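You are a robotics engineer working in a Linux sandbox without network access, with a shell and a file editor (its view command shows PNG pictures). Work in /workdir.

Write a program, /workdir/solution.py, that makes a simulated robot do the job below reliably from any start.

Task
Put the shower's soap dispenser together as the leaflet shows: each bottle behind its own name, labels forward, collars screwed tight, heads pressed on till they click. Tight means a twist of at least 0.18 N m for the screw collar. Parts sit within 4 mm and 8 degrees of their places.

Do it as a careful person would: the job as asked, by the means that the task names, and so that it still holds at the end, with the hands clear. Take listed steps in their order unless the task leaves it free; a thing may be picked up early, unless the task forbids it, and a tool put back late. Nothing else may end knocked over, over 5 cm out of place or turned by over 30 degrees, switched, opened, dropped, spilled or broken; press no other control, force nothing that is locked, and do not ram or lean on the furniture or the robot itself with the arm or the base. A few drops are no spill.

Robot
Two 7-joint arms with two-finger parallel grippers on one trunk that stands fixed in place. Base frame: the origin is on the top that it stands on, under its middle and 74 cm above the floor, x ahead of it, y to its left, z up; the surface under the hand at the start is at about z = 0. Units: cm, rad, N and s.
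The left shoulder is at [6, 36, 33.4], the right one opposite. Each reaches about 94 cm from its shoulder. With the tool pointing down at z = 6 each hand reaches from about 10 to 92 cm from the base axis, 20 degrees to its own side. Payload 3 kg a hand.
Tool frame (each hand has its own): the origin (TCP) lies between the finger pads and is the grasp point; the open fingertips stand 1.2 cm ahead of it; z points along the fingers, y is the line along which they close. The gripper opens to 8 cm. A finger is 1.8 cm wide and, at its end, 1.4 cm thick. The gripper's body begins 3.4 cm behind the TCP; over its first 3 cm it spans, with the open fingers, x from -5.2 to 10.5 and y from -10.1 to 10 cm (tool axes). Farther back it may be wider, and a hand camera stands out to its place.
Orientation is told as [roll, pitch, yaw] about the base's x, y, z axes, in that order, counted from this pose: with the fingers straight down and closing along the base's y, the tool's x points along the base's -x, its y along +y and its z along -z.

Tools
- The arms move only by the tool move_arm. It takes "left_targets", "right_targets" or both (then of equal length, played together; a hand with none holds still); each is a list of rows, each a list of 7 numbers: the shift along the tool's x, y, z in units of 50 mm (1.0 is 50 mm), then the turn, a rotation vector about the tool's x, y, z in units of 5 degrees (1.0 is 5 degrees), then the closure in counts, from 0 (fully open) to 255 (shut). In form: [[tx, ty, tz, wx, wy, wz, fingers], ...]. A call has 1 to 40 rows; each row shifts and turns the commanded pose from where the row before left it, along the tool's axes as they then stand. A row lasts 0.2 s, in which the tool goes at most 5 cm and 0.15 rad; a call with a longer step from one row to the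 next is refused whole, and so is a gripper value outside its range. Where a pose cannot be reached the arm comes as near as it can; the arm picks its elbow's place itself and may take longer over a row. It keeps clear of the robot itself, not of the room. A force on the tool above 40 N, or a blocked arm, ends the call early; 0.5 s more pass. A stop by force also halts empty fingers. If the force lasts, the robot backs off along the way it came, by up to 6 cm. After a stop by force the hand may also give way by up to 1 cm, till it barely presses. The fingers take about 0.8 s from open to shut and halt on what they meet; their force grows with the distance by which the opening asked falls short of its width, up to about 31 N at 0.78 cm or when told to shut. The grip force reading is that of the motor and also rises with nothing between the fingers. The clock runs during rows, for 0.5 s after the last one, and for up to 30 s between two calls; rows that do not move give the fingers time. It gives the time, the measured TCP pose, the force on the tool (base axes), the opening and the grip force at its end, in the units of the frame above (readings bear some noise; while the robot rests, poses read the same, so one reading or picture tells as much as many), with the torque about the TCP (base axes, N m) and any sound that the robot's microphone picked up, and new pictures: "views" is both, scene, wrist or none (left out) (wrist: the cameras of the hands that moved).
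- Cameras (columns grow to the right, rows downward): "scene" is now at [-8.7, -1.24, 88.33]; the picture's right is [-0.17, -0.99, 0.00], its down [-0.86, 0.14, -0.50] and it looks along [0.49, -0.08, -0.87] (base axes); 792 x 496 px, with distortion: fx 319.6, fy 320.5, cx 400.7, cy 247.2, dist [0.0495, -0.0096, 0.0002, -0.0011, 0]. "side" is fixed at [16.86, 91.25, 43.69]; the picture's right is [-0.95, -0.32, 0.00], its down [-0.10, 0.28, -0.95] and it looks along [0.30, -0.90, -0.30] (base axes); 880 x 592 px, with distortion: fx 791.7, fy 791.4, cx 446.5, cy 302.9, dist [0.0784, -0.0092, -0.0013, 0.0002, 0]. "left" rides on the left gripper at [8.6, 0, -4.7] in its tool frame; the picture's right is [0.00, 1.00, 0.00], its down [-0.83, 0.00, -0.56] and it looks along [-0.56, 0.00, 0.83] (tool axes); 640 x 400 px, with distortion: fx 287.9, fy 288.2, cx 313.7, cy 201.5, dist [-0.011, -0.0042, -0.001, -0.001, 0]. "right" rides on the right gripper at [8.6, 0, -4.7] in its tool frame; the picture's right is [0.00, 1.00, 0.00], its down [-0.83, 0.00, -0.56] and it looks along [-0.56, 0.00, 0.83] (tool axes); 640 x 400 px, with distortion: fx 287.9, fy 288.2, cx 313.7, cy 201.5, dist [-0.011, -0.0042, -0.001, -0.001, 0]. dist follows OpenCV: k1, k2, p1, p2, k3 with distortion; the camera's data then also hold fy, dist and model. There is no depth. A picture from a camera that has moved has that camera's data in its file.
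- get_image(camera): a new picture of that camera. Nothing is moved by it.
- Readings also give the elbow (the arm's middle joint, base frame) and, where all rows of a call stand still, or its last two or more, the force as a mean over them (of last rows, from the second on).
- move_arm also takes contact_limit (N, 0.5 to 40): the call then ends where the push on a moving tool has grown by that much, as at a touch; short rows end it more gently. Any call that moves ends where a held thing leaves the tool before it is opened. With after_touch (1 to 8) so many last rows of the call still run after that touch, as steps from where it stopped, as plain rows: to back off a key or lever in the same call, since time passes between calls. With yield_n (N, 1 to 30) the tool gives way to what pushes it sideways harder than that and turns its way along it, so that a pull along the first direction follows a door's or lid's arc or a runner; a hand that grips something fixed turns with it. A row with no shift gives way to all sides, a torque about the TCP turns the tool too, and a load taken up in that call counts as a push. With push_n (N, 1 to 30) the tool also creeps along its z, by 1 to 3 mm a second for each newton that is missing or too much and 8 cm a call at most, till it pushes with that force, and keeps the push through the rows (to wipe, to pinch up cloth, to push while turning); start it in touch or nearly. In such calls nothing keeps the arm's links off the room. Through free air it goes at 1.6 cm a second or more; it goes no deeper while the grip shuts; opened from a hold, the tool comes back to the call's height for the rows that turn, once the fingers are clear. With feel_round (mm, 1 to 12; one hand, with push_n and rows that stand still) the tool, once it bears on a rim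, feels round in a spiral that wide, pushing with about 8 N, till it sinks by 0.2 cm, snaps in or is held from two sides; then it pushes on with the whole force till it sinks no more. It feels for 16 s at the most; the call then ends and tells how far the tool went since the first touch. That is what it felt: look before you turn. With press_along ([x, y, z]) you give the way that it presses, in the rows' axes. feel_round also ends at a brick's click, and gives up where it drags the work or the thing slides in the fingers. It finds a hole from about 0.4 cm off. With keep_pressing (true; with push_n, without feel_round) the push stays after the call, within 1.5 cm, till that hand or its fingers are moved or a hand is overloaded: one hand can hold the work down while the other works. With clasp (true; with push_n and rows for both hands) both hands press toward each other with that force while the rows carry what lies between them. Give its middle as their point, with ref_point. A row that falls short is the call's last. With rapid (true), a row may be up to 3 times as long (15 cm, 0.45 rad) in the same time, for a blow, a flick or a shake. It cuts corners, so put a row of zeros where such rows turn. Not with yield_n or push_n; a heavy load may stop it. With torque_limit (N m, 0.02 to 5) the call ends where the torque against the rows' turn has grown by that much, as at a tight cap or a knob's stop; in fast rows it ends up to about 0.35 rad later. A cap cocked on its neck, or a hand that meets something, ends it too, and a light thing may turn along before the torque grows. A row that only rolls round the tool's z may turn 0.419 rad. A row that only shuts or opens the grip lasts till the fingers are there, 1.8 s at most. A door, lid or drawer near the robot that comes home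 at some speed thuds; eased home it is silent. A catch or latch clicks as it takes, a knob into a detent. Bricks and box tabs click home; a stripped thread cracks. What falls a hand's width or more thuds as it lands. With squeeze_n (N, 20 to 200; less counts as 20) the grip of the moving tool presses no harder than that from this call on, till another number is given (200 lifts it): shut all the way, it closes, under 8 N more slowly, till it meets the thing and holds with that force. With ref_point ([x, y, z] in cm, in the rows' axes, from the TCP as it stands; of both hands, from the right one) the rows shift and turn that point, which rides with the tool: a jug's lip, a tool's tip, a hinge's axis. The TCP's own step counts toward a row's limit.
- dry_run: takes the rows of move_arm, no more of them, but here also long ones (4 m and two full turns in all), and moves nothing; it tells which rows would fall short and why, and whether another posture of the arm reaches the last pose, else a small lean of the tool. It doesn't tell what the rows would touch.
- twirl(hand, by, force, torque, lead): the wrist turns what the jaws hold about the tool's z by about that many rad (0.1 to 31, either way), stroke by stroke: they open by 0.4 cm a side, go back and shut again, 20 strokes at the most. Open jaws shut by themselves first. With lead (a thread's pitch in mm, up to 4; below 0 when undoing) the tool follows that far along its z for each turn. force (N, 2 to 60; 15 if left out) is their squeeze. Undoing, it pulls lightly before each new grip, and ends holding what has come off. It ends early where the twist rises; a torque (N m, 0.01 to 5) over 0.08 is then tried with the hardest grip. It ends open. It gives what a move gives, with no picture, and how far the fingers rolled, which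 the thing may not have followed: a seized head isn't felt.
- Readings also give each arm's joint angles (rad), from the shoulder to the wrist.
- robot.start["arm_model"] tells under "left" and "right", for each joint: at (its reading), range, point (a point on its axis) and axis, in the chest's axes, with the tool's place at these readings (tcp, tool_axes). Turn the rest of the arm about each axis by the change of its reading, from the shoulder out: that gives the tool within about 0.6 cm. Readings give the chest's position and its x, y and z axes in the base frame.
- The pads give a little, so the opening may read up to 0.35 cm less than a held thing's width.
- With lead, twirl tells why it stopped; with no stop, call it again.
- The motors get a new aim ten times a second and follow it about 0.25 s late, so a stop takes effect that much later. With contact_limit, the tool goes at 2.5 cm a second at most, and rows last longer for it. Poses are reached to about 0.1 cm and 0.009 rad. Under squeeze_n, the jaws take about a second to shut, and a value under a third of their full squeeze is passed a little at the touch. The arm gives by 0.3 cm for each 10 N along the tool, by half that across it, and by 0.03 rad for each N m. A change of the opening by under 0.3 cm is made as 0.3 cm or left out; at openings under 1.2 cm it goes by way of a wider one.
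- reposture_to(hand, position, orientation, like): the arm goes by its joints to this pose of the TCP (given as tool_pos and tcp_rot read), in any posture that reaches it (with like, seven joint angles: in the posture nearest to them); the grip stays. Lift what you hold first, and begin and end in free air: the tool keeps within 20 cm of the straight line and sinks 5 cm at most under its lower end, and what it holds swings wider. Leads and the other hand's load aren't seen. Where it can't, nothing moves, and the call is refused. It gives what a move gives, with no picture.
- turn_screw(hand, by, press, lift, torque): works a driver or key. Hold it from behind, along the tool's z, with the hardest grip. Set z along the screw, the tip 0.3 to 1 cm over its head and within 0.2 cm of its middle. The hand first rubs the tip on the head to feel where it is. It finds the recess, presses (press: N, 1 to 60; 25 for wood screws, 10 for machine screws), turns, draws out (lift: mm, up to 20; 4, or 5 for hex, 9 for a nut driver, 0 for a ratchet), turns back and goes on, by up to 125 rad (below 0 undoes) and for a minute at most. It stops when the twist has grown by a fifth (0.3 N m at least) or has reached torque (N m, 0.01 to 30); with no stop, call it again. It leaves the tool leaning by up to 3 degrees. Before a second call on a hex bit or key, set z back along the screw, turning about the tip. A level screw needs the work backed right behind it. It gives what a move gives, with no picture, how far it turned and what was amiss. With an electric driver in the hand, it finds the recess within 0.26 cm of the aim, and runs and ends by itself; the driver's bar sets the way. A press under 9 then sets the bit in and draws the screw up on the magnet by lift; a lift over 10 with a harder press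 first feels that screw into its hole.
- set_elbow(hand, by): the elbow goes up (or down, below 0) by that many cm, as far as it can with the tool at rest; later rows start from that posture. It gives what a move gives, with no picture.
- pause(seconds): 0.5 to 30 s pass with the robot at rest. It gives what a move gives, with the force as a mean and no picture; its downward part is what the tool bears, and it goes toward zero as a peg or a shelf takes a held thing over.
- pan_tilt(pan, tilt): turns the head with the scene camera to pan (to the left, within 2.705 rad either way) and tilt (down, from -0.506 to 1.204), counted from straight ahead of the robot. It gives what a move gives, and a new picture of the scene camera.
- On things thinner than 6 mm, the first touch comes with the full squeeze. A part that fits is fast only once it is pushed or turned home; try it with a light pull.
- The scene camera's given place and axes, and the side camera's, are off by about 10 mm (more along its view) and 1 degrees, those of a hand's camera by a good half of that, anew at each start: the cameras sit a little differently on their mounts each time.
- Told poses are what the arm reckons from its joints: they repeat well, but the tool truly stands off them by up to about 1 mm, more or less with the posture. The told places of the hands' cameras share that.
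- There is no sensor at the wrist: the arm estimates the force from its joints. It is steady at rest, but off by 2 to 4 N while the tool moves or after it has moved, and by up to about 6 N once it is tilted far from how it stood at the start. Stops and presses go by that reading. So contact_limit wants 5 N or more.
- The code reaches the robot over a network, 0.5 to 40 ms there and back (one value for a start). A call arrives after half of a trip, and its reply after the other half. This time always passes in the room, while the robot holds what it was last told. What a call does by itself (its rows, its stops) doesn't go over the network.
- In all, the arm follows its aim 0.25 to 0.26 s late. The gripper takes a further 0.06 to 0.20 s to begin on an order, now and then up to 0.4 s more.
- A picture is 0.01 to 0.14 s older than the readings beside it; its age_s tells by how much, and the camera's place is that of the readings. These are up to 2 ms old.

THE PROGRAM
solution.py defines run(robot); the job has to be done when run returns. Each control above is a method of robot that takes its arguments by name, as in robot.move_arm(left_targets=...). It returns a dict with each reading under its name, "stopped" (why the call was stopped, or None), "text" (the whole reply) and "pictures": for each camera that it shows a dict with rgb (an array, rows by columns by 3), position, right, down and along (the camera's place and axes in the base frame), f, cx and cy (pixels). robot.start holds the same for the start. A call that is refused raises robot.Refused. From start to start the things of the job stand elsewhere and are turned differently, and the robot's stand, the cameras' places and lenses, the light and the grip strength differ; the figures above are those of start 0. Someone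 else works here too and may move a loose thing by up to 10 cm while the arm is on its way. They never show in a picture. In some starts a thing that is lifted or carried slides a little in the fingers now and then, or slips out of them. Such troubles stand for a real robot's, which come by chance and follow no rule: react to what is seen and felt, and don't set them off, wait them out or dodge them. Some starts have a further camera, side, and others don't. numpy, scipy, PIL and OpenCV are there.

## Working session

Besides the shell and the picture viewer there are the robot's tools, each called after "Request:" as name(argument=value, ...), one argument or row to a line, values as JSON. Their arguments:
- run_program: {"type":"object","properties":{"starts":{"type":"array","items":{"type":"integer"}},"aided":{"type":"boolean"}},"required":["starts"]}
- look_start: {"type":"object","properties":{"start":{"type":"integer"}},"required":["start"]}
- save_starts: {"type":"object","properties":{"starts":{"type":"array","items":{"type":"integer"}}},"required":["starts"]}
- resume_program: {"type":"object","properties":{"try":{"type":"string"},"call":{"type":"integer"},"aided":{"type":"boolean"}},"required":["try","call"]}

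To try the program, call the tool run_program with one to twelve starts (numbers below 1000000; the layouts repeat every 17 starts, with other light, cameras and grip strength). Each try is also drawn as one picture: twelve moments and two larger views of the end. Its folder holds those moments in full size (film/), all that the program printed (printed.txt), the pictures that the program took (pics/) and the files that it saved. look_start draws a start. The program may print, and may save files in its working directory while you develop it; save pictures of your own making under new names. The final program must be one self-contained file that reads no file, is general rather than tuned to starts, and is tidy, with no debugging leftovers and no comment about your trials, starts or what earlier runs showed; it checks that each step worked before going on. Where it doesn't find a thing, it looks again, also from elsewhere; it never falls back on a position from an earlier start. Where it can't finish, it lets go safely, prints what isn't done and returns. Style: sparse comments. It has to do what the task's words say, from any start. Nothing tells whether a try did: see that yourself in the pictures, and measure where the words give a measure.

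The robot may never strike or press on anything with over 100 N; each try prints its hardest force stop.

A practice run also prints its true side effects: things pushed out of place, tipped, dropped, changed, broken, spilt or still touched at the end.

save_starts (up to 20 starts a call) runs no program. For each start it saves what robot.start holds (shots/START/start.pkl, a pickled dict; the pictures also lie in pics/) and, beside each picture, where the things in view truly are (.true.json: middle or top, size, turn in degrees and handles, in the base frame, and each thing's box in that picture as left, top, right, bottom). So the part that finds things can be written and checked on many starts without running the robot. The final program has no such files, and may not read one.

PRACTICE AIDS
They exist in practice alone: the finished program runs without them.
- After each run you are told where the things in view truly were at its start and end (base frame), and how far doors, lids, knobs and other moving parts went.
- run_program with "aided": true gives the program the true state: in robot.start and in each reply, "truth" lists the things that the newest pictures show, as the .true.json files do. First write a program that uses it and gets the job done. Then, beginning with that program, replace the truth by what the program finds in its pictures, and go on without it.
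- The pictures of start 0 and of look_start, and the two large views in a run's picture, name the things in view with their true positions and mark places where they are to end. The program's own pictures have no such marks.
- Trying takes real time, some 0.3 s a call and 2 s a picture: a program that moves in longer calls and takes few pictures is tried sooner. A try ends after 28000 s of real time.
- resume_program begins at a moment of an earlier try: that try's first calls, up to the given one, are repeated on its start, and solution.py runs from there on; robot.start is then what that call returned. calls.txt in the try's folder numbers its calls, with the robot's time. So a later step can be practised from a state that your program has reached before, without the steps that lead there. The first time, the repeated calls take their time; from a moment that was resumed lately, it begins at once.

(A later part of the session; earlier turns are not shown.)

View /workdir/v/sc0.png

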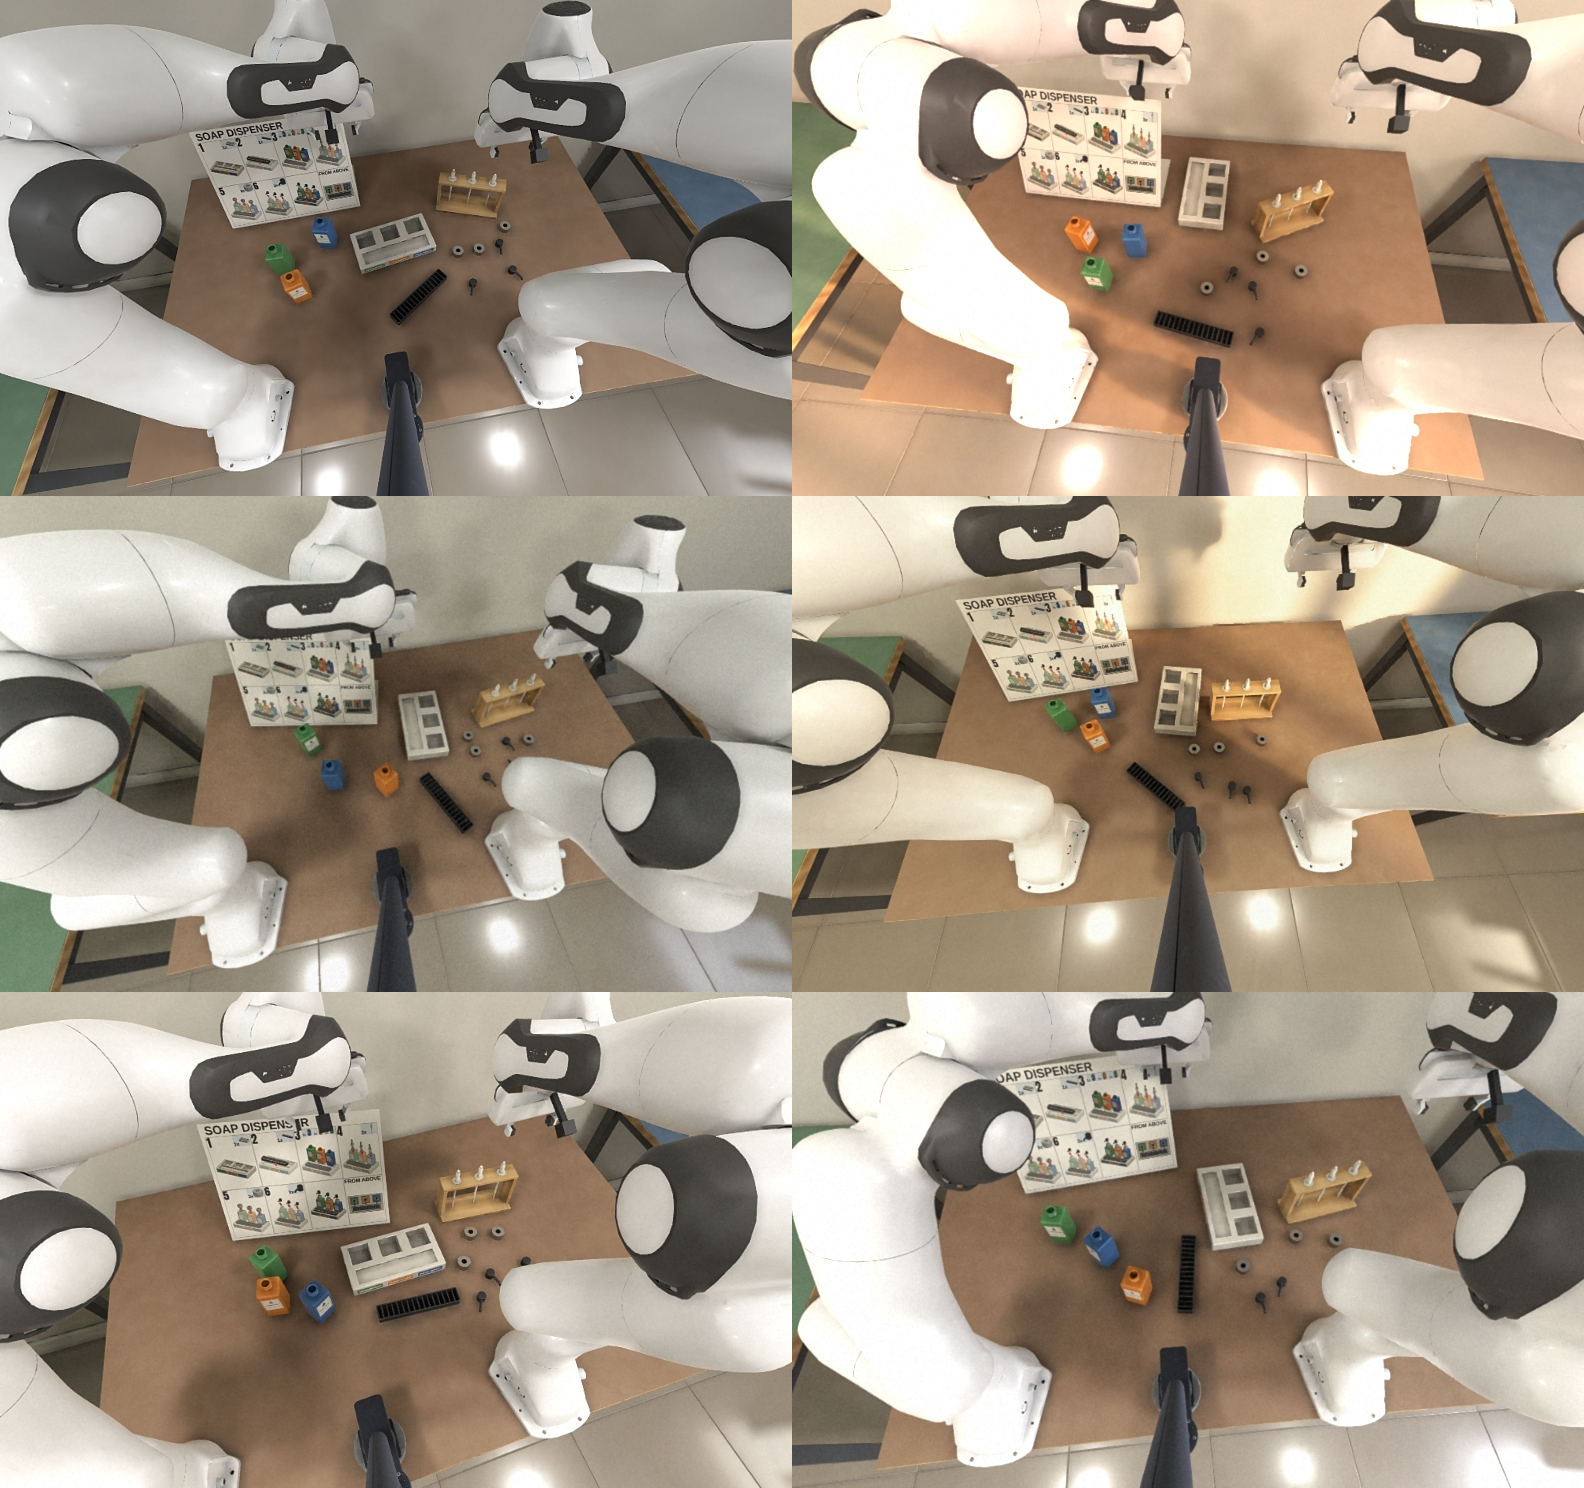

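View /workdir/v/sc1.png

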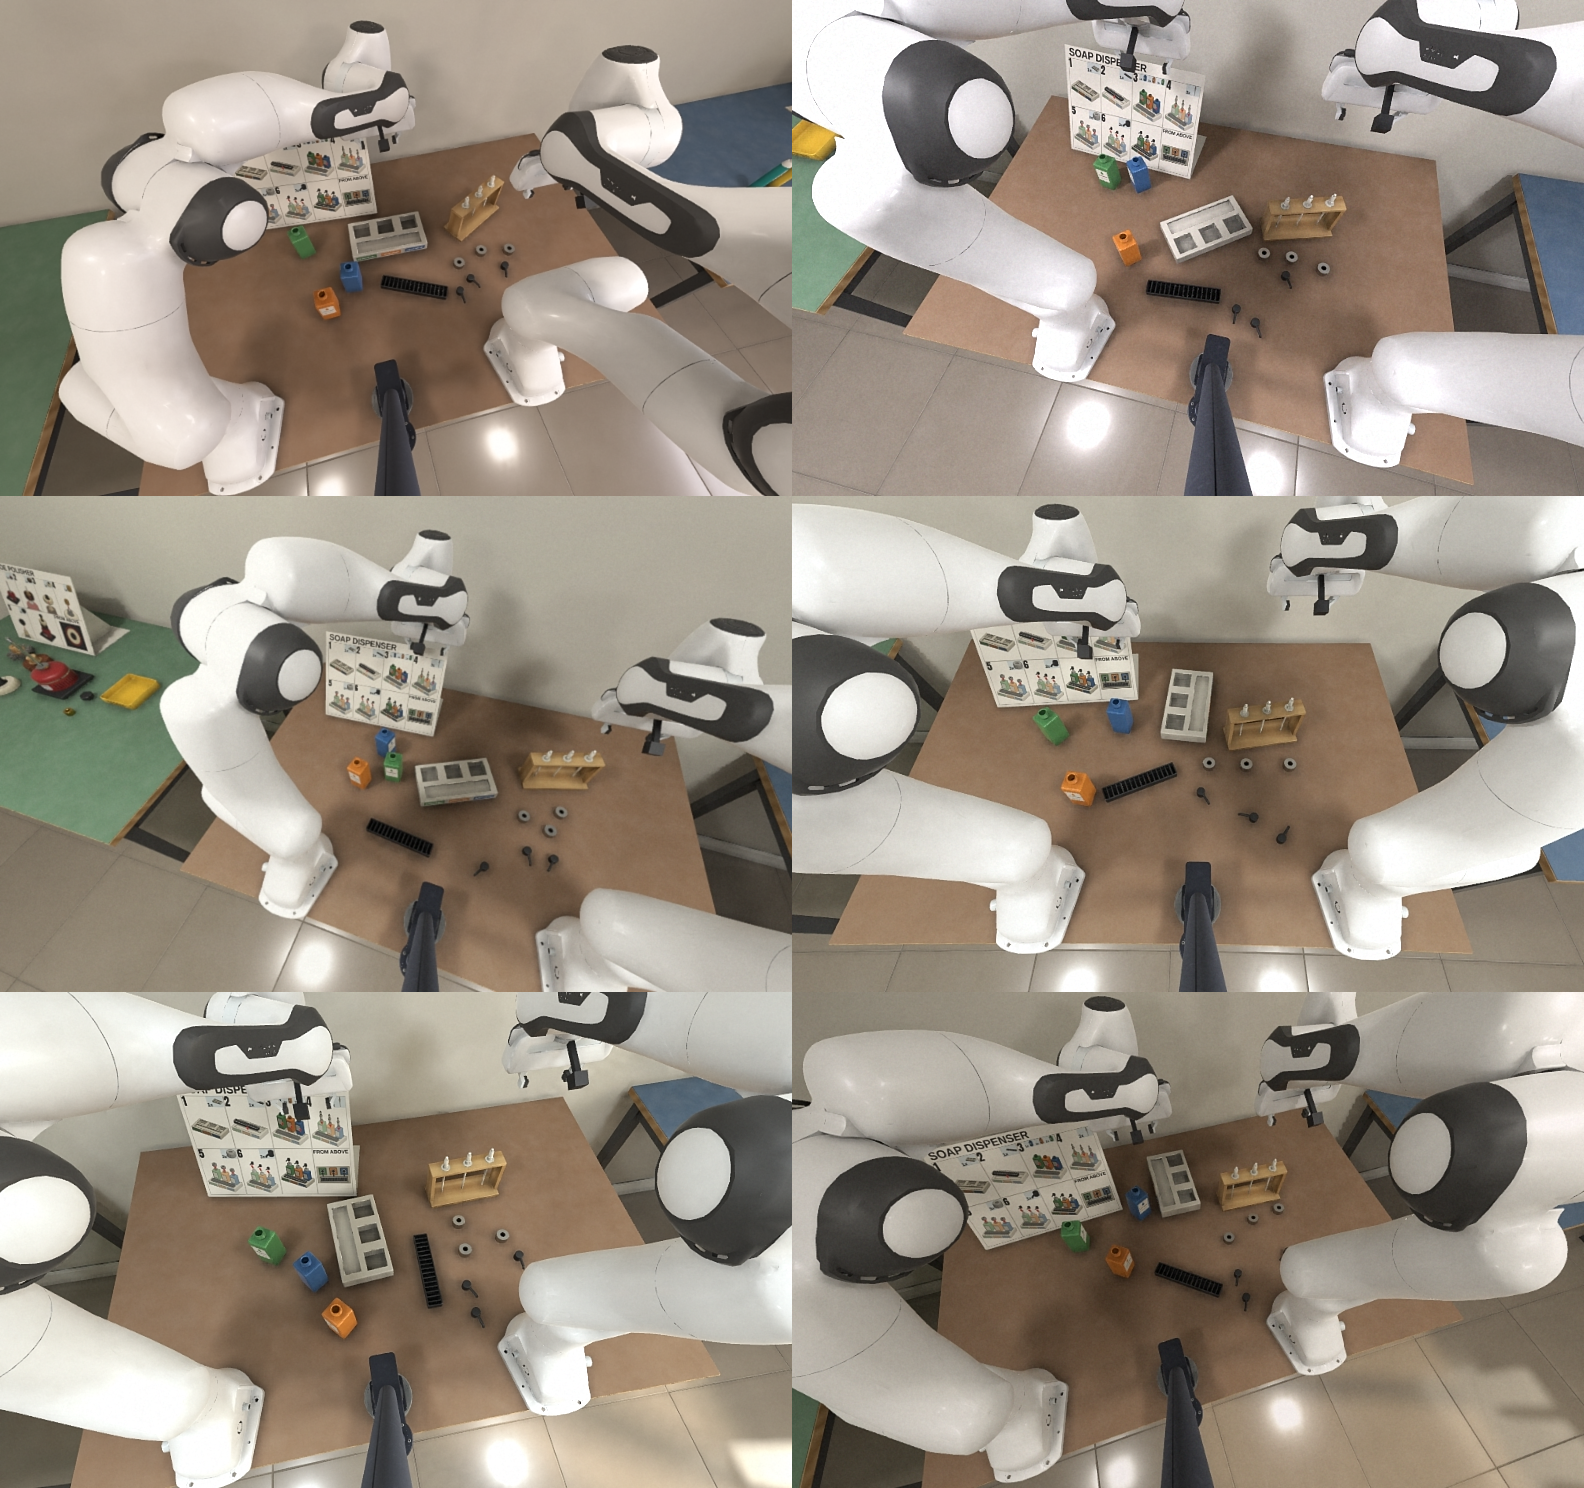

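View /workdir/v/sc2.png

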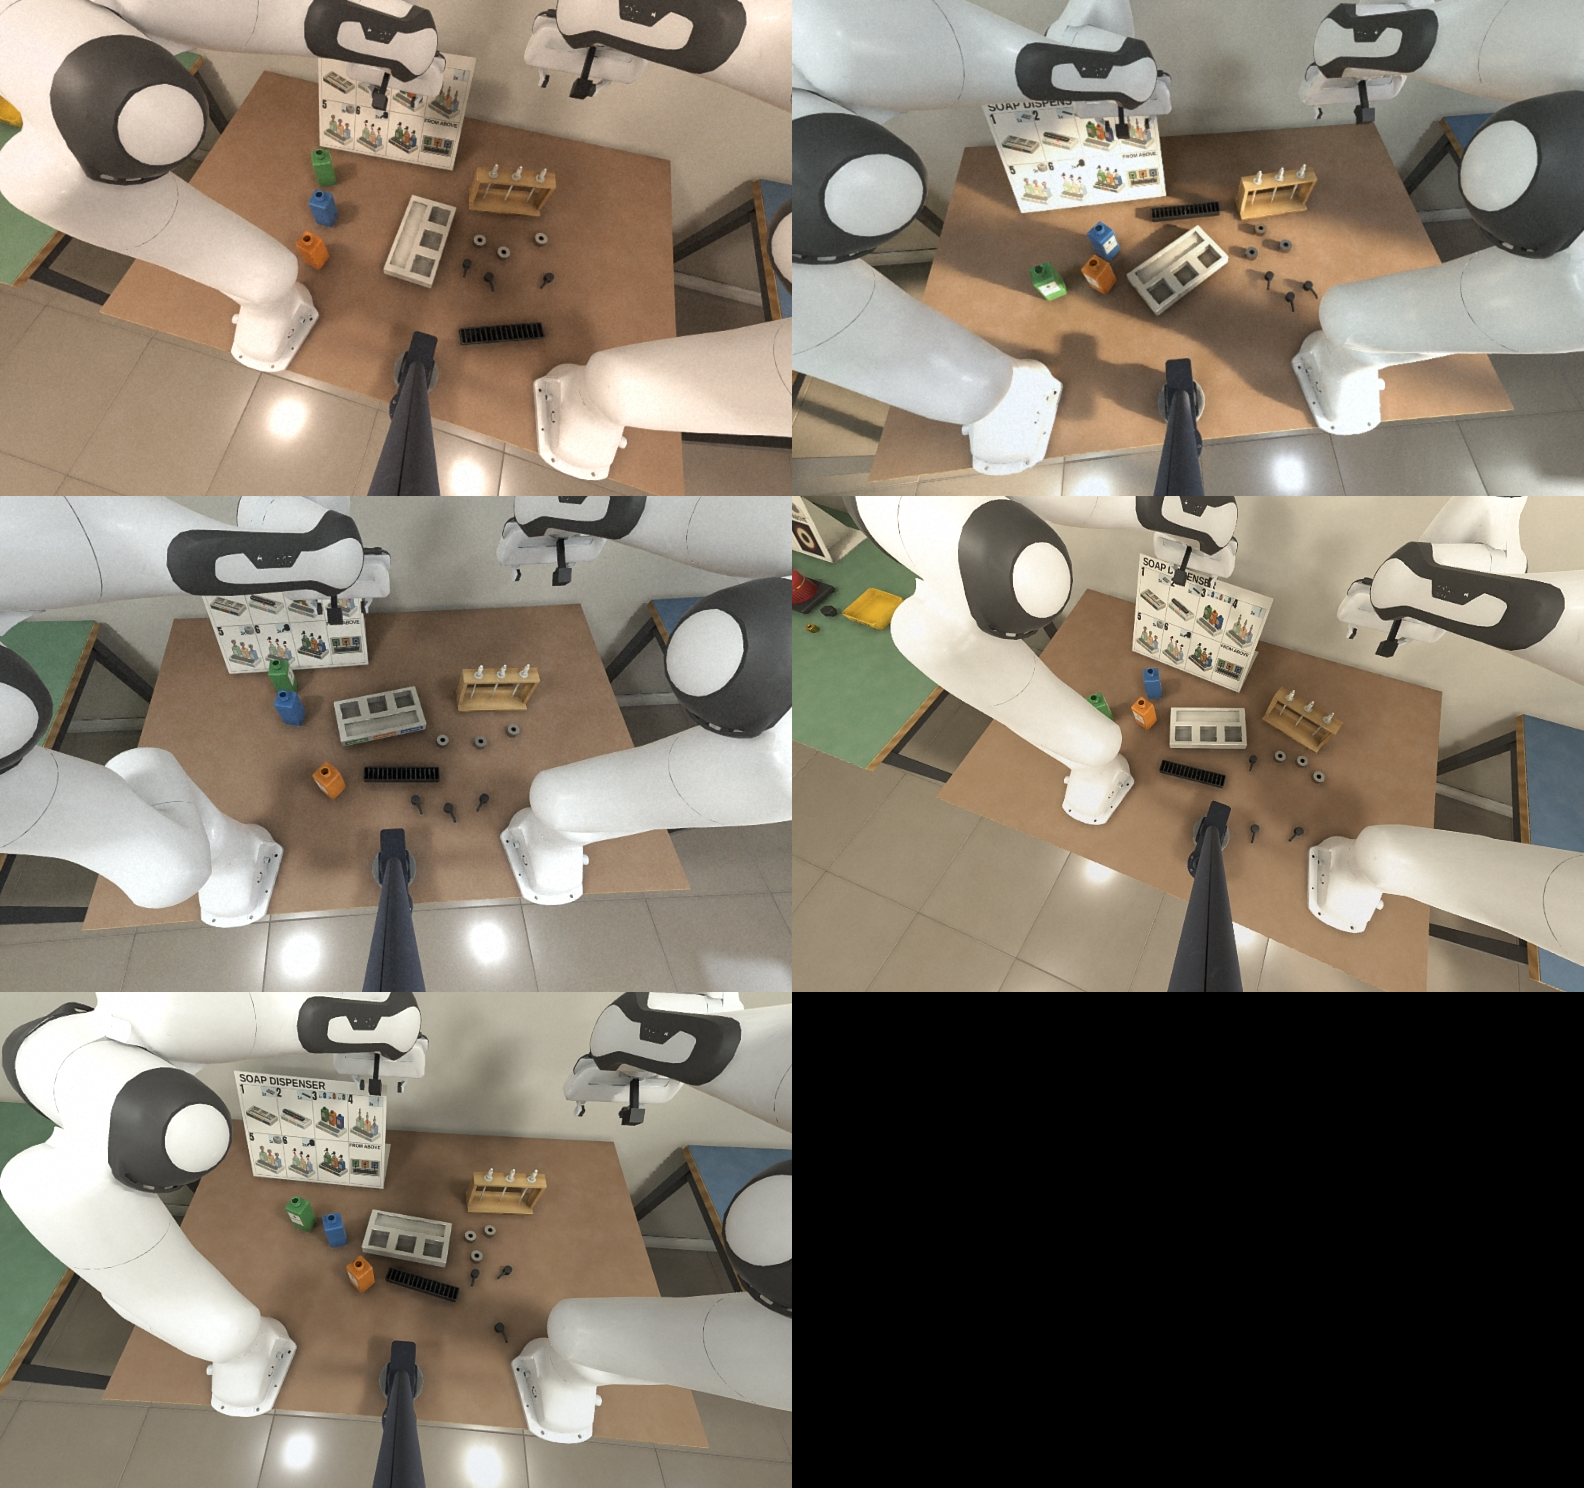

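View /workdir/v/a.png

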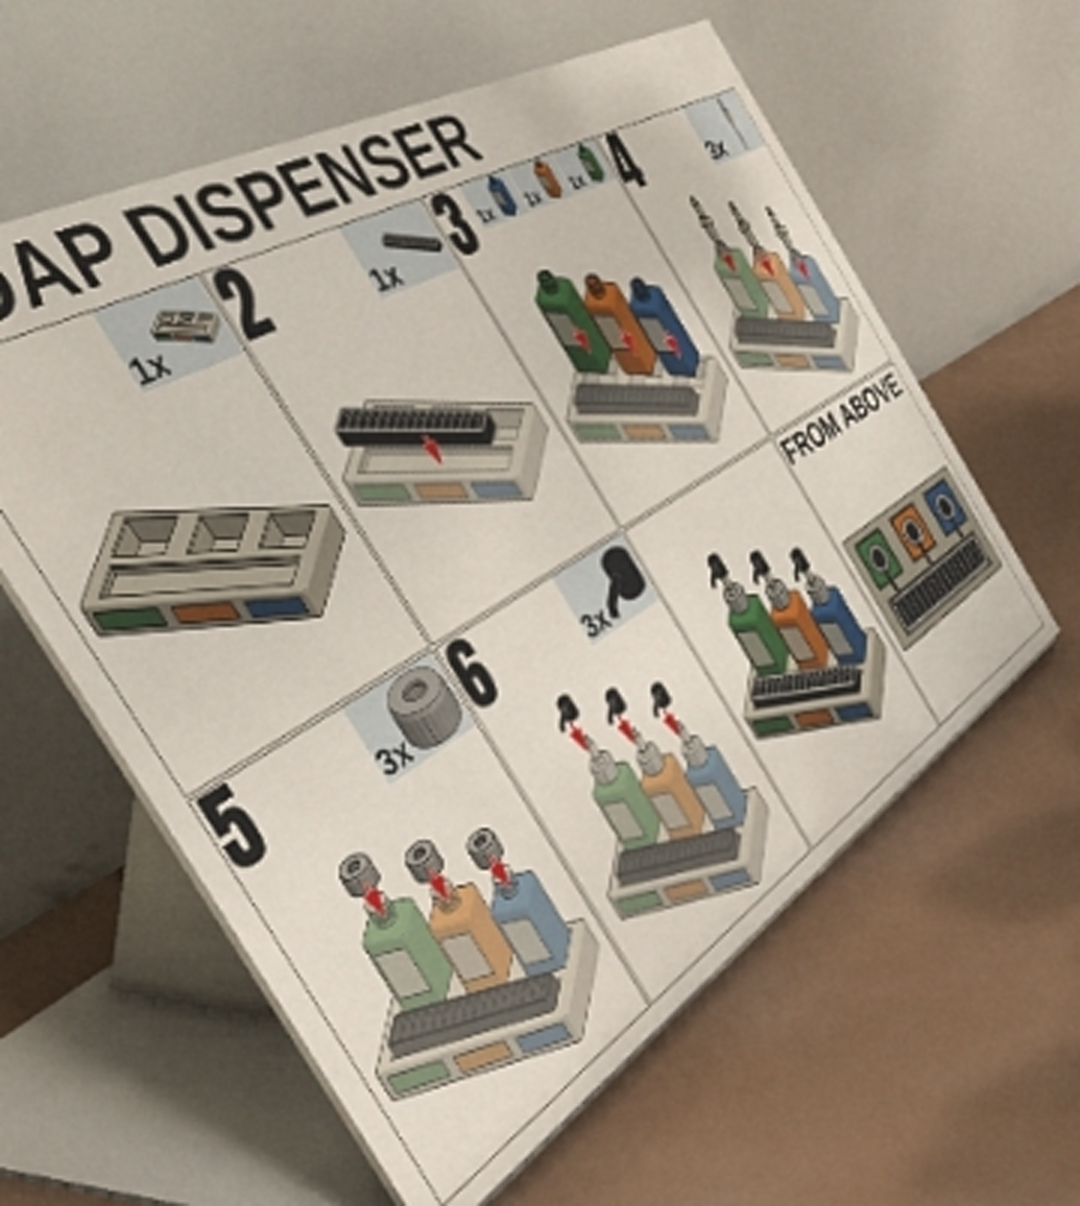

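```bash
cd /workdir; mkdir -p dev; cat > dev/x.py <<'EOF'
import numpy as np, pickle, time
from scipy.spatial.transform import Rotation as Rot
R0 = np.diag([-1., 1., -1.])
def ori(yaw, tilt=0.):
    return Rot.from_euler('z', yaw, degrees=True).as_matrix() @ R0 @ Rot.from_euler('y', tilt, degrees=True).as_matrix()
class X:
    def __init__(s, robot):
        s.r = robot; s.last = robot.start; s.g = {h: int(round(255*(1-robot.start[h+'_width']/8.0))) if robot.start[h+'_width']>7.9 else 255 for h in ('left','right')}; s.log=[]
        for h in s.g: s.g[h]=max(0,s.g[h])
    def pose(s, h):
        return np.array(s.last[h+'_tool_pos']), Rot.from_euler('xyz', s.last[h+'_tcp_rot']).as_matrix() @ R0
    def rows(s, h, p, R, step=4.0, n=None):
        p0, Ra = s.pose(h); p=np.array(p,float)
        rv = Rot.from_matrix(Ra.T @ R).as_rotvec()
        n = n or max(1, int(np.ceil(max(np.linalg.norm(p-p0)/step, np.linalg.norm(rv)/0.13))))
        rows = []
        for i in range(n):
            Ri = Ra @ Rot.from_rotvec(rv*i/n).as_matrix()
            rows.append([*map(float,(Ri.T @ (p-p0)/n/5)), *map(float,np.degrees(rv/n)/5), s.g[h]])
        return rows
    def call(s, name, **k):
        r = getattr(s.r, name)(**k)
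        if 'left_tool_pos' in r: s.last = r
        return r
    def go(s, h, p, R=None, step=4.0, **k):
        if R is None: R = s.pose(h)[1]
        rows = s.rows(h, p, R, step)
        for i in range(0, len(rows), 40):
            r = s.call('move_arm', **{h+'_targets': rows[i:i+40]}, **k)
            if r['stopped']: break
        q, Q = s.pose(h)
        print('go', h, np.round(p,2), '->', q, 'ang', round(np.degrees(Rot.from_matrix(Q.T@R).magnitude()),2), 'F', r[h+'_contact_force'], 'w', r[h+'_width'], 'q', r[h+'_joint angles'], r['stopped'])
        return r
    def grip(s, h, width, **k):
        s.g[h] = int(round(np.clip(255*(1-width/8.0),0,255)))
        r = s.call('move_arm', **{h+'_targets': [[0,0,0,0,0,0,s.g[h]]]}, **k)
        print('grip', h, width, r[h+'_width'], r[h+'_grip_force'], r['stopped'])
        return r
    def snap(s, h, tag=''):
        r = s.call('get_image', camera=h)
        s.log.append((tag, h, {k:v for k,v in r.items()}, s.last))
        return r
    def view(s, h, target, dist, yaw, tilt, tag=''):
        R = ori(yaw, tilt)
        al = R @ np.array([-.56,0,.83]); al/=np.linalg.norm(al)
        p = np.array(target) - dist*al - R @ np.array([8.6,0,-4.7])
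        s.go(h, p, R); return s.snap(h, tag)
    def save(s, name='log.pkl'):
        pickle.dump(s.log, open(name,'wb'))
EOF
cat > build.sh <<'EOF'
#!/bin/bash
cat "$@" > /workdir/solution.py
EOF
chmod +x build.sh
cat > dev/e1.py <<'EOF'
def run(robot):
    import os
    print(os.getcwd(), os.listdir('.'), os.path.exists('/workdir/dev/x.py'))
    print([k for k in robot.start]); print(dir(robot))
    x = X(robot)
    x.go('left', [40,30,40])
    r = x.view('left', [66,25.6,13], 30, 0, -22, 'leaflet')
    print(r['text']); print(r.keys())
    x.go('left', [40,30,40], ori(0))
    x.view('left', [30.8,24.3,7], 20, 0, -10, 'orange')
    x.go('left', [40,35,40], ori(0))
    x.go('right', [40,-20,35])
    for yaw,tilt,d in [(0,0,26),(9,34,22),(90,0,26),(-80,0,26),(45,15,24),(170,0,26)]:
        x.view('right', [42,-4.3,3], d, yaw, tilt, 'caddy')
    x.go('right', [40,-20,30], ori(85))
    x.go('right', [40,-25,30], ori(0))
    x.view('right', [52.6,-31,13], 17, -20, 0, 'pumps')
    x.go('right', [40,-25,25], ori(0))
    x.view('right', [35,-30,1], 15, 0, 0, 'collars')
    x.view('right', [35,-34,1], 14, 90, 0, 'collars')
    x.go('right', [40,-15,25], ori(30))
    x.view('right', [23.5,-9,1], 20, 34, 0, 'tray')
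    x.save()
EOF
./build.sh dev/x.py dev/e1.py
```

```text
(no output)
```

Request:
run_program(
  starts=[0],
  aided=true,
)

```text
start 0: the program ran to its end; ended at 49 s after 32 calls; force stops 0; side effects: none; picture: runs/003_start0/film.png
truly, at the start (base frame, cm): dispenser caddy middle [42.0, -4.3, 1.8], turned -81.0 degrees; drip tray middle [23.5, -9.1, 1.1], turned -56.0 degrees; green dispenser bottle middle [40.4, 29.0, 6.1], turned 90.0 degrees; dip pump middle [54.7, -25.4, 8.8], turned -110.0 degrees; orange dispenser bottle middle [30.8, 24.3, 6.1], turned -74.0 degrees; dip pump middle [52.6, -31.0, 8.8], turned -110.0 degrees; blue dispenser bottle middle [46.9, 15.7, 6.1], turned -105.0 degrees; dip pump middle [50.5, -36.6, 8.8], turned -110.0 degrees; screw collar middle [35.5, -23.5, 1.0], turned 98.0 degrees; pump head middle [23.3, -24.6, 1.1], turned -113.0 degrees; screw collar middle [35.1, -29.9, 1.0], turned 73.0 degrees; pump head middle [34.6, -36.5, 1.1], turned -100.0 degrees; screw collar middle [41.5, -40.3, 1.0], turned 88.0 degrees; pump head middle [25.3, -38.2, 1.1], turned -62.0 degrees; pump stand middle [52.6, -31.0, 6.1], turned -110.0 degrees; leaflet middle [68.0, 25.6, 13.3], turned -88.0 degrees
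truly, at the end (base frame, cm): dispenser caddy middle [42.0, -4.3, 1.8], turned -81.0 degrees; drip tray middle [23.5, -9.1, 1.1], turned -56.0 degrees; green dispenser bottle middle [40.4, 29.0, 6.1], turned 90.0 degrees; dip pump middle [54.7, -25.4, 8.8], turned -110.0 degrees; orange dispenser bottle middle [30.8, 24.3, 6.1], turned -74.0 degrees; dip pump middle [52.6, -31.0, 8.8], turned -110.0 degrees; blue dispenser bottle middle [46.9, 15.7, 6.1], turned -105.0 degrees; dip pump middle [50.5, -36.6, 8.8], turned -110.0 degrees; screw collar middle [35.5, -23.5, 1.0], turned 98.0 degrees; pump head middle [23.3, -24.6, 1.1], turned -113.0 degrees; screw collar middle [35.1, -29.9, 1.0], turned 73.0 degrees; pump head middle [34.6, -36.5, 1.1], turned -100.0 degrees; screw collar middle [41.5, -40.3, 1.0], turned 88.0 degrees; pump head middle [25.3, -38.2, 1.1], turned -62.0 degrees; pump stand middle [52.6, -31.0, 6.1], turned -110.0 degrees; leaflet middle [68.0, 25.6, 13.3], turned -88.0 degrees
534, -0.073, 1.288, 0.239] None
go left [26.19 24.3  18.25] -> [29.83 25.81 24.06] ang 2.84 F [-1.0, 0.8, 1.5] w 8.01 q [1.33, -1.52, -1.0, 3.032, -1.119, 1.541, 1.243] None
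go left [40 35 40] -> [39.94 35.07 40.02] ang 0.52 F [-1.0, -0.4, -0.6] w 8.01 q [1.41, -1.346, -0.836, 2.443, -0.838, 1.82, 0.89] None
go right [ 40 -20  35] -> [ 39.91 -19.92  35.  ] ang 0.11 F [1.0, 0.0, 0.5] w 8.01 q [0.175, -0.565, 0.241, 2.56, 0.14, 1.14, 0.321] None
go right [36.06 -4.3  19.85] -> [36.12 -4.31 19.86] ang 0.16 F [0.4, -0.5, 0.4] w 8.01 q [0.253, -0.129, 0.569, 2.585, 0.112, 0.67, 0.73] None
go right [46.44 -3.6  16.29] -> [46.49 -3.64 16.42] ang 0.23 F [1.4, -2.3, 2.0] w 8.01 q [0.18, 0.485, 0.45, 1.883, 0.063, 1.351, 0.454] None
go right [ 42.   -10.24  19.85] -> [ 42.01 -10.22  19.81] ang 0.68 F [0.8, -1.2, 0.0] w 8.01 q [0.075, -0.113, 0.553, 2.576, 0.099, 0.654, -1.025] None
go right [40.97  1.55 19.85] -> [40.96  1.48 19.77] ang 0.7 F [-0.7, -1.7, 0.0] w 8.01 q [-0.906, -0.812, 1.644, 2.255, 0.963, 1.084, 1.571] None
go right [41.49 -4.81 18.93] -> [41.51 -4.76 18.88] ang 0.62 F [-0.1, -0.9, -1.2] w 8.01 q [-1.178, -0.377, 1.88, 2.267, 0.382, 1.056, -0.356] None
go right [47.85 -5.33 19.85] -> [47.84 -5.35 19.86] ang 0.36 F [-1.5, -0.8, -0.4] w 8.01 q [-1.56, -0.185, 2.192, 2.307, 0.22, 0.742, -2.494] None
go right [ 40 -20  30] -> [ 40.01 -20.02  29.96] ang 0.43 F [1.0, -0.6, -0.1] w 8.01 q [-2.028, 0.613, 2.494, 2.635, -0.405, 1.058, -0.71] None
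go right [ 40 -25  30] -> [ 39.94 -24.99  29.9 ] ang 0.4 F [1.0, 0.2, 0.8] w 8.01 q [-2.189, 0.682, 2.525, 2.691, -0.426, 1.072, 0.668] None
go right [ 51.75 -30.69  22.39] -> [ 51.83 -30.68  22.5 ] ang 0.53 F [0.8, -0.5, -0.5] w 8.01 q [-2.066, 0.168, 2.176, 2.484, -0.201, 0.766, 0.604] None
go right [ 40 -25  25] -> [ 39.92 -24.97  25.02] ang 0.53 F [1.7, -1.7, -1.1] w 8.01 q [-2.182, 0.592, 2.468, 2.763, -0.464, 0.916, 0.675] None
go right [ 35.21 -30.     8.73] -> [ 35.22 -29.9    8.64] ang 0.41 F [0.0, -0.4, 1.0] w 8.01 q [-2.056, 0.12, 2.11, 3.011, -0.469, 0.22, 0.515] None
go right [ 35.   -33.23   7.91] -> [ 35.03 -33.24   7.93] ang 0.26 F [1.1, 1.1, 0.0] w 8.01 q [-1.887, 0.131, 1.77, 3.011, -0.667, 0.202, -1.03] None
go right [ 40 -15  25] -> [ 39.89 -14.82  24.93] ang 0.67 F [0.0, -1.4, 0.7] w 8.01 q [-1.925, 0.412, 2.475, 2.644, -0.347, 0.86, 0.305] None
go right [ 21.36 -10.45  12.88] -> [ 21.33 -10.61  12.88] ang 0.62 F [0.7, -2.6, 1.1] w 8.01 q [-1.52, 0.367, 2.353, 3.023, -0.604, 0.452, 0.824] None
```

```bash
cd /workdir/runs/003_start0; ls . pics; head -c 3000 printed.txt; head -20 calls.txt
```

```text
.:
calls.txt
film
film.png
log.pkl
pics
printed.txt
solution.py

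pics:
000_left.json
000_left.png
000_right.json
000_right.png
000_scene.json
000_scene.png
000_side.json
000_side.png
003_left.json
003_left.png
007_left.json
007_left.png
012_right.json
012_right.png
014_right.json
014_right.png
017_right.json
017_right.png
020_right.json
020_right.png
022_right.json
022_right.png
025_right.json
025_right.png
030_right.json
030_right.png
033_right.json
033_right.png
036_right.json
036_right.png
039_right.json
039_right.png
/workdir/runs/003_start0 ['.link', 'solution.py', 'printed.txt', 'pics'] True
['stopped', 'text', 'time_s', 'left_tool_pos', 'left_tcp_rot', 'left_contact_force', 'left_torque', 'left_width', 'left_grip_force', 'left_joint angles', 'left_elbow', 'right_tool_pos', 'right_tcp_rot', 'right_contact_force', 'right_torque', 'right_width', 'right_grip_force', 'right_joint angles', 'right_elbow', 'chest position', 'chest axes', 'head pan, tilt', 'truth', 'pictures', 'arm_model']
['Refused', '__class__', '__copy__', '__deepcopy__', '__delattr__', '__dict__', '__dir__', '__doc__', '__eq__', '__firstlineno__', '__format__', '__ge__', '__getattr__', '__getattribute__', '__getstate__', '__gt__', '__hash__', '__init__', '__init_subclass__', '__le__', '__lt__', '__module__', '__ne__', '__new__', '__reduce__', '__reduce_ex__', '__repr__', '__setattr__', '__sizeof__', '__static_attributes__', '__str__', '__subclasshook__', '__weakref__', '_answer', '_n', 'start']
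go left [40 30 40] -> [40.09 30.09 39.98] ang 0.11 F [0.4, -0.4, 0.5] w 8.01 q [0.3, -0.682, -0.105, 2.524, -0.066, 1.297, 0.237] None
go left [50.86 25.6  28.64] -> [50.81 25.47 28.71] ang 0.44 F [-2.9, 3.1, 0.1] w 8.01 q [0.234, -0.339, 0.0, 2.686, -0.22, 0.435, 0.415] None
taken
dict_keys(['stopped', 'text', 'taken', 'truth', 'pictures'])
go left [40 30 40] -> [39.99 30.13 39.9 ] ang 0.66 F [-0.3, -0.7, -0.4] w 8.01 q [0.314, -0.695, -0.119, 2.534, -0.073, 1.288, 0.239] None
go left [26.19 24.3  18.25] -> [29.83 25.81 24.06] ang 2.84 F [-1.0, 0.8, 1.5] w 8.01 q [1.33, -1.52, -1.0, 3.032, -1.119, 1.541, 1.243] None
go left [40 35 40] -> [39.94 35.07 40.02] ang 0.52 F [-1.0, -0.4, -0.6] w 8.01 q [1.41, -1.346, -0.836, 2.443, -0.838, 1.82, 0.89] None
go right [ 40 -20  35] -> [ 39.91 -19.92  35.  ] ang 0.11 F [1.0, 0.0, 0.5] w 8.01 q [0.175, -0.565, 0.241, 2.56, 0.14, 1.14, 0.321] None
go right [36.06 -4.3  19.85] -> [36.12 -4.31 19.86] ang 0.16 F [0.4, -0.5, 0.4] w 8.01 q [0.253, -0.129, 0.569, 2.585, 0.112, 0.67, 0.73] None
go right [46.44 -3.6  16.29] -> [46.49 -3.64 16.42] ang 0.23 F [1.4, -2.3, 2.0] w 8.01 q [0.18, 0.485, 0.45, 1.883, 0.063, 1.351, 0.454] None
go right [ 42.   -10.24  19.85] -> [ 42.01 -10.22  19.81] ang 0.68 F [0.8, -1.2, 0.0] w 8.01 q [0.075, -0.113, 0.553, 2.576, 0.099, 0.654, -1.025] None
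go right [40.97  1.55 19.85] -> [40.96  1.48 19.77] ang 0.7 F [-0.7, -1.7, 0.0] w 8.01 q [-0.906, -0.812, 1.644, 2.255, 0.963, 1.084, 1.571] None
go right [41.49 -4.81 18.93] -> [41.51 -4.76 18.88] ang 0.62 F [-0.1, -0.9, -1.2] w 8.01 q [-1.178, -0.377, 1.88, 2.267, 0.382, 1.056, -0.356] None
go right [47.85 -5.33 19.85] -> [47.84 -5.35 19.86] ang 0.36 F [-1.5, -0.8, -0.4] w 8.01 q [-1.56, -0.185, 2.192, 2.307, 0.22, 0.742, -2.494] None
go right [ 40 -20  30] -> [ 40.01 -20.02  29.96] ang 0.43 F [1.0, -0.6, -0.1] w 8.01 q [-2.028, 0.613, 2.494, 2.635, -0.405, 1.058, -0.71] None
go right [ 40 -25  30] -> [ 39.94 -24.99  29.9 ] ang 0.4 F [1.0, 0.2, 0.8] w 8.01 q [-2.189, 0.682, 2.525, 2.691, -0.41 2.3 s move_arm
2 4.0 s move_arm
3 4.0 s get_image
4 5.5 s move_arm
5 7.9 s move_arm
6 7.9 s get_image
7 9.6 s move_arm
8 11.1 s move_arm
9 12.9 s move_arm
10 13.0 s get_image
11 14.5 s move_arm
12 14.5 s get_image
13 17.4 s move_arm
14 17.5 s get_image
15 23.5 s move_arm
16 23.5 s get_image
17 27.4 s move_arm
18 27.5 s get_image
19 31.4 s move_arm
20 31.4 s get_image
```

```bash
cd /workdir; cat > m.py <<'EOF'
import sys,cv2,numpy as np
# m.py out cols scale files...
out,cols,sc=sys.argv[1],int(sys.argv[2]),float(sys.argv[3])
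ims=[cv2.resize(cv2.imread(f),None,fx=sc,fy=sc,interpolation=cv2.INTER_CUBIC if sc>1 else cv2.INTER_AREA) for f in sys.argv[4:]]
H=max(i.shape[0] for i in ims);W=max(i.shape[1] for i in ims)
ims=[cv2.copyMakeBorder(i,0,H-i.shape[0],0,W-i.shape[1],0) for i in ims]
for i,f in zip(ims,sys.argv[4:]): cv2.putText(i,f.split('/')[-1][:22],(3,12),0,0.45,(0,255,255),1)
while len(ims)%cols: ims.append(ims[0]*0)
cv2.imwrite(out,np.vstack([np.hstack(ims[i:i+cols]) for i in range(0,len(ims),cols)]))
EOF
P=runs/003_start0/pics; python3 m.py v/a.png 2 1.25 $P/003_left.png $P/007_left.png $P/012_right.png $P/014_right.png $P/017_right.png $P/020_right.png; python3 m.py v/b.png 2 1.25 $P/022_right.png $P/025_right.png $P/030_right.png $P/033_right.png $P/036_right.png $P/039_right.png
```

```text
(no output)
```

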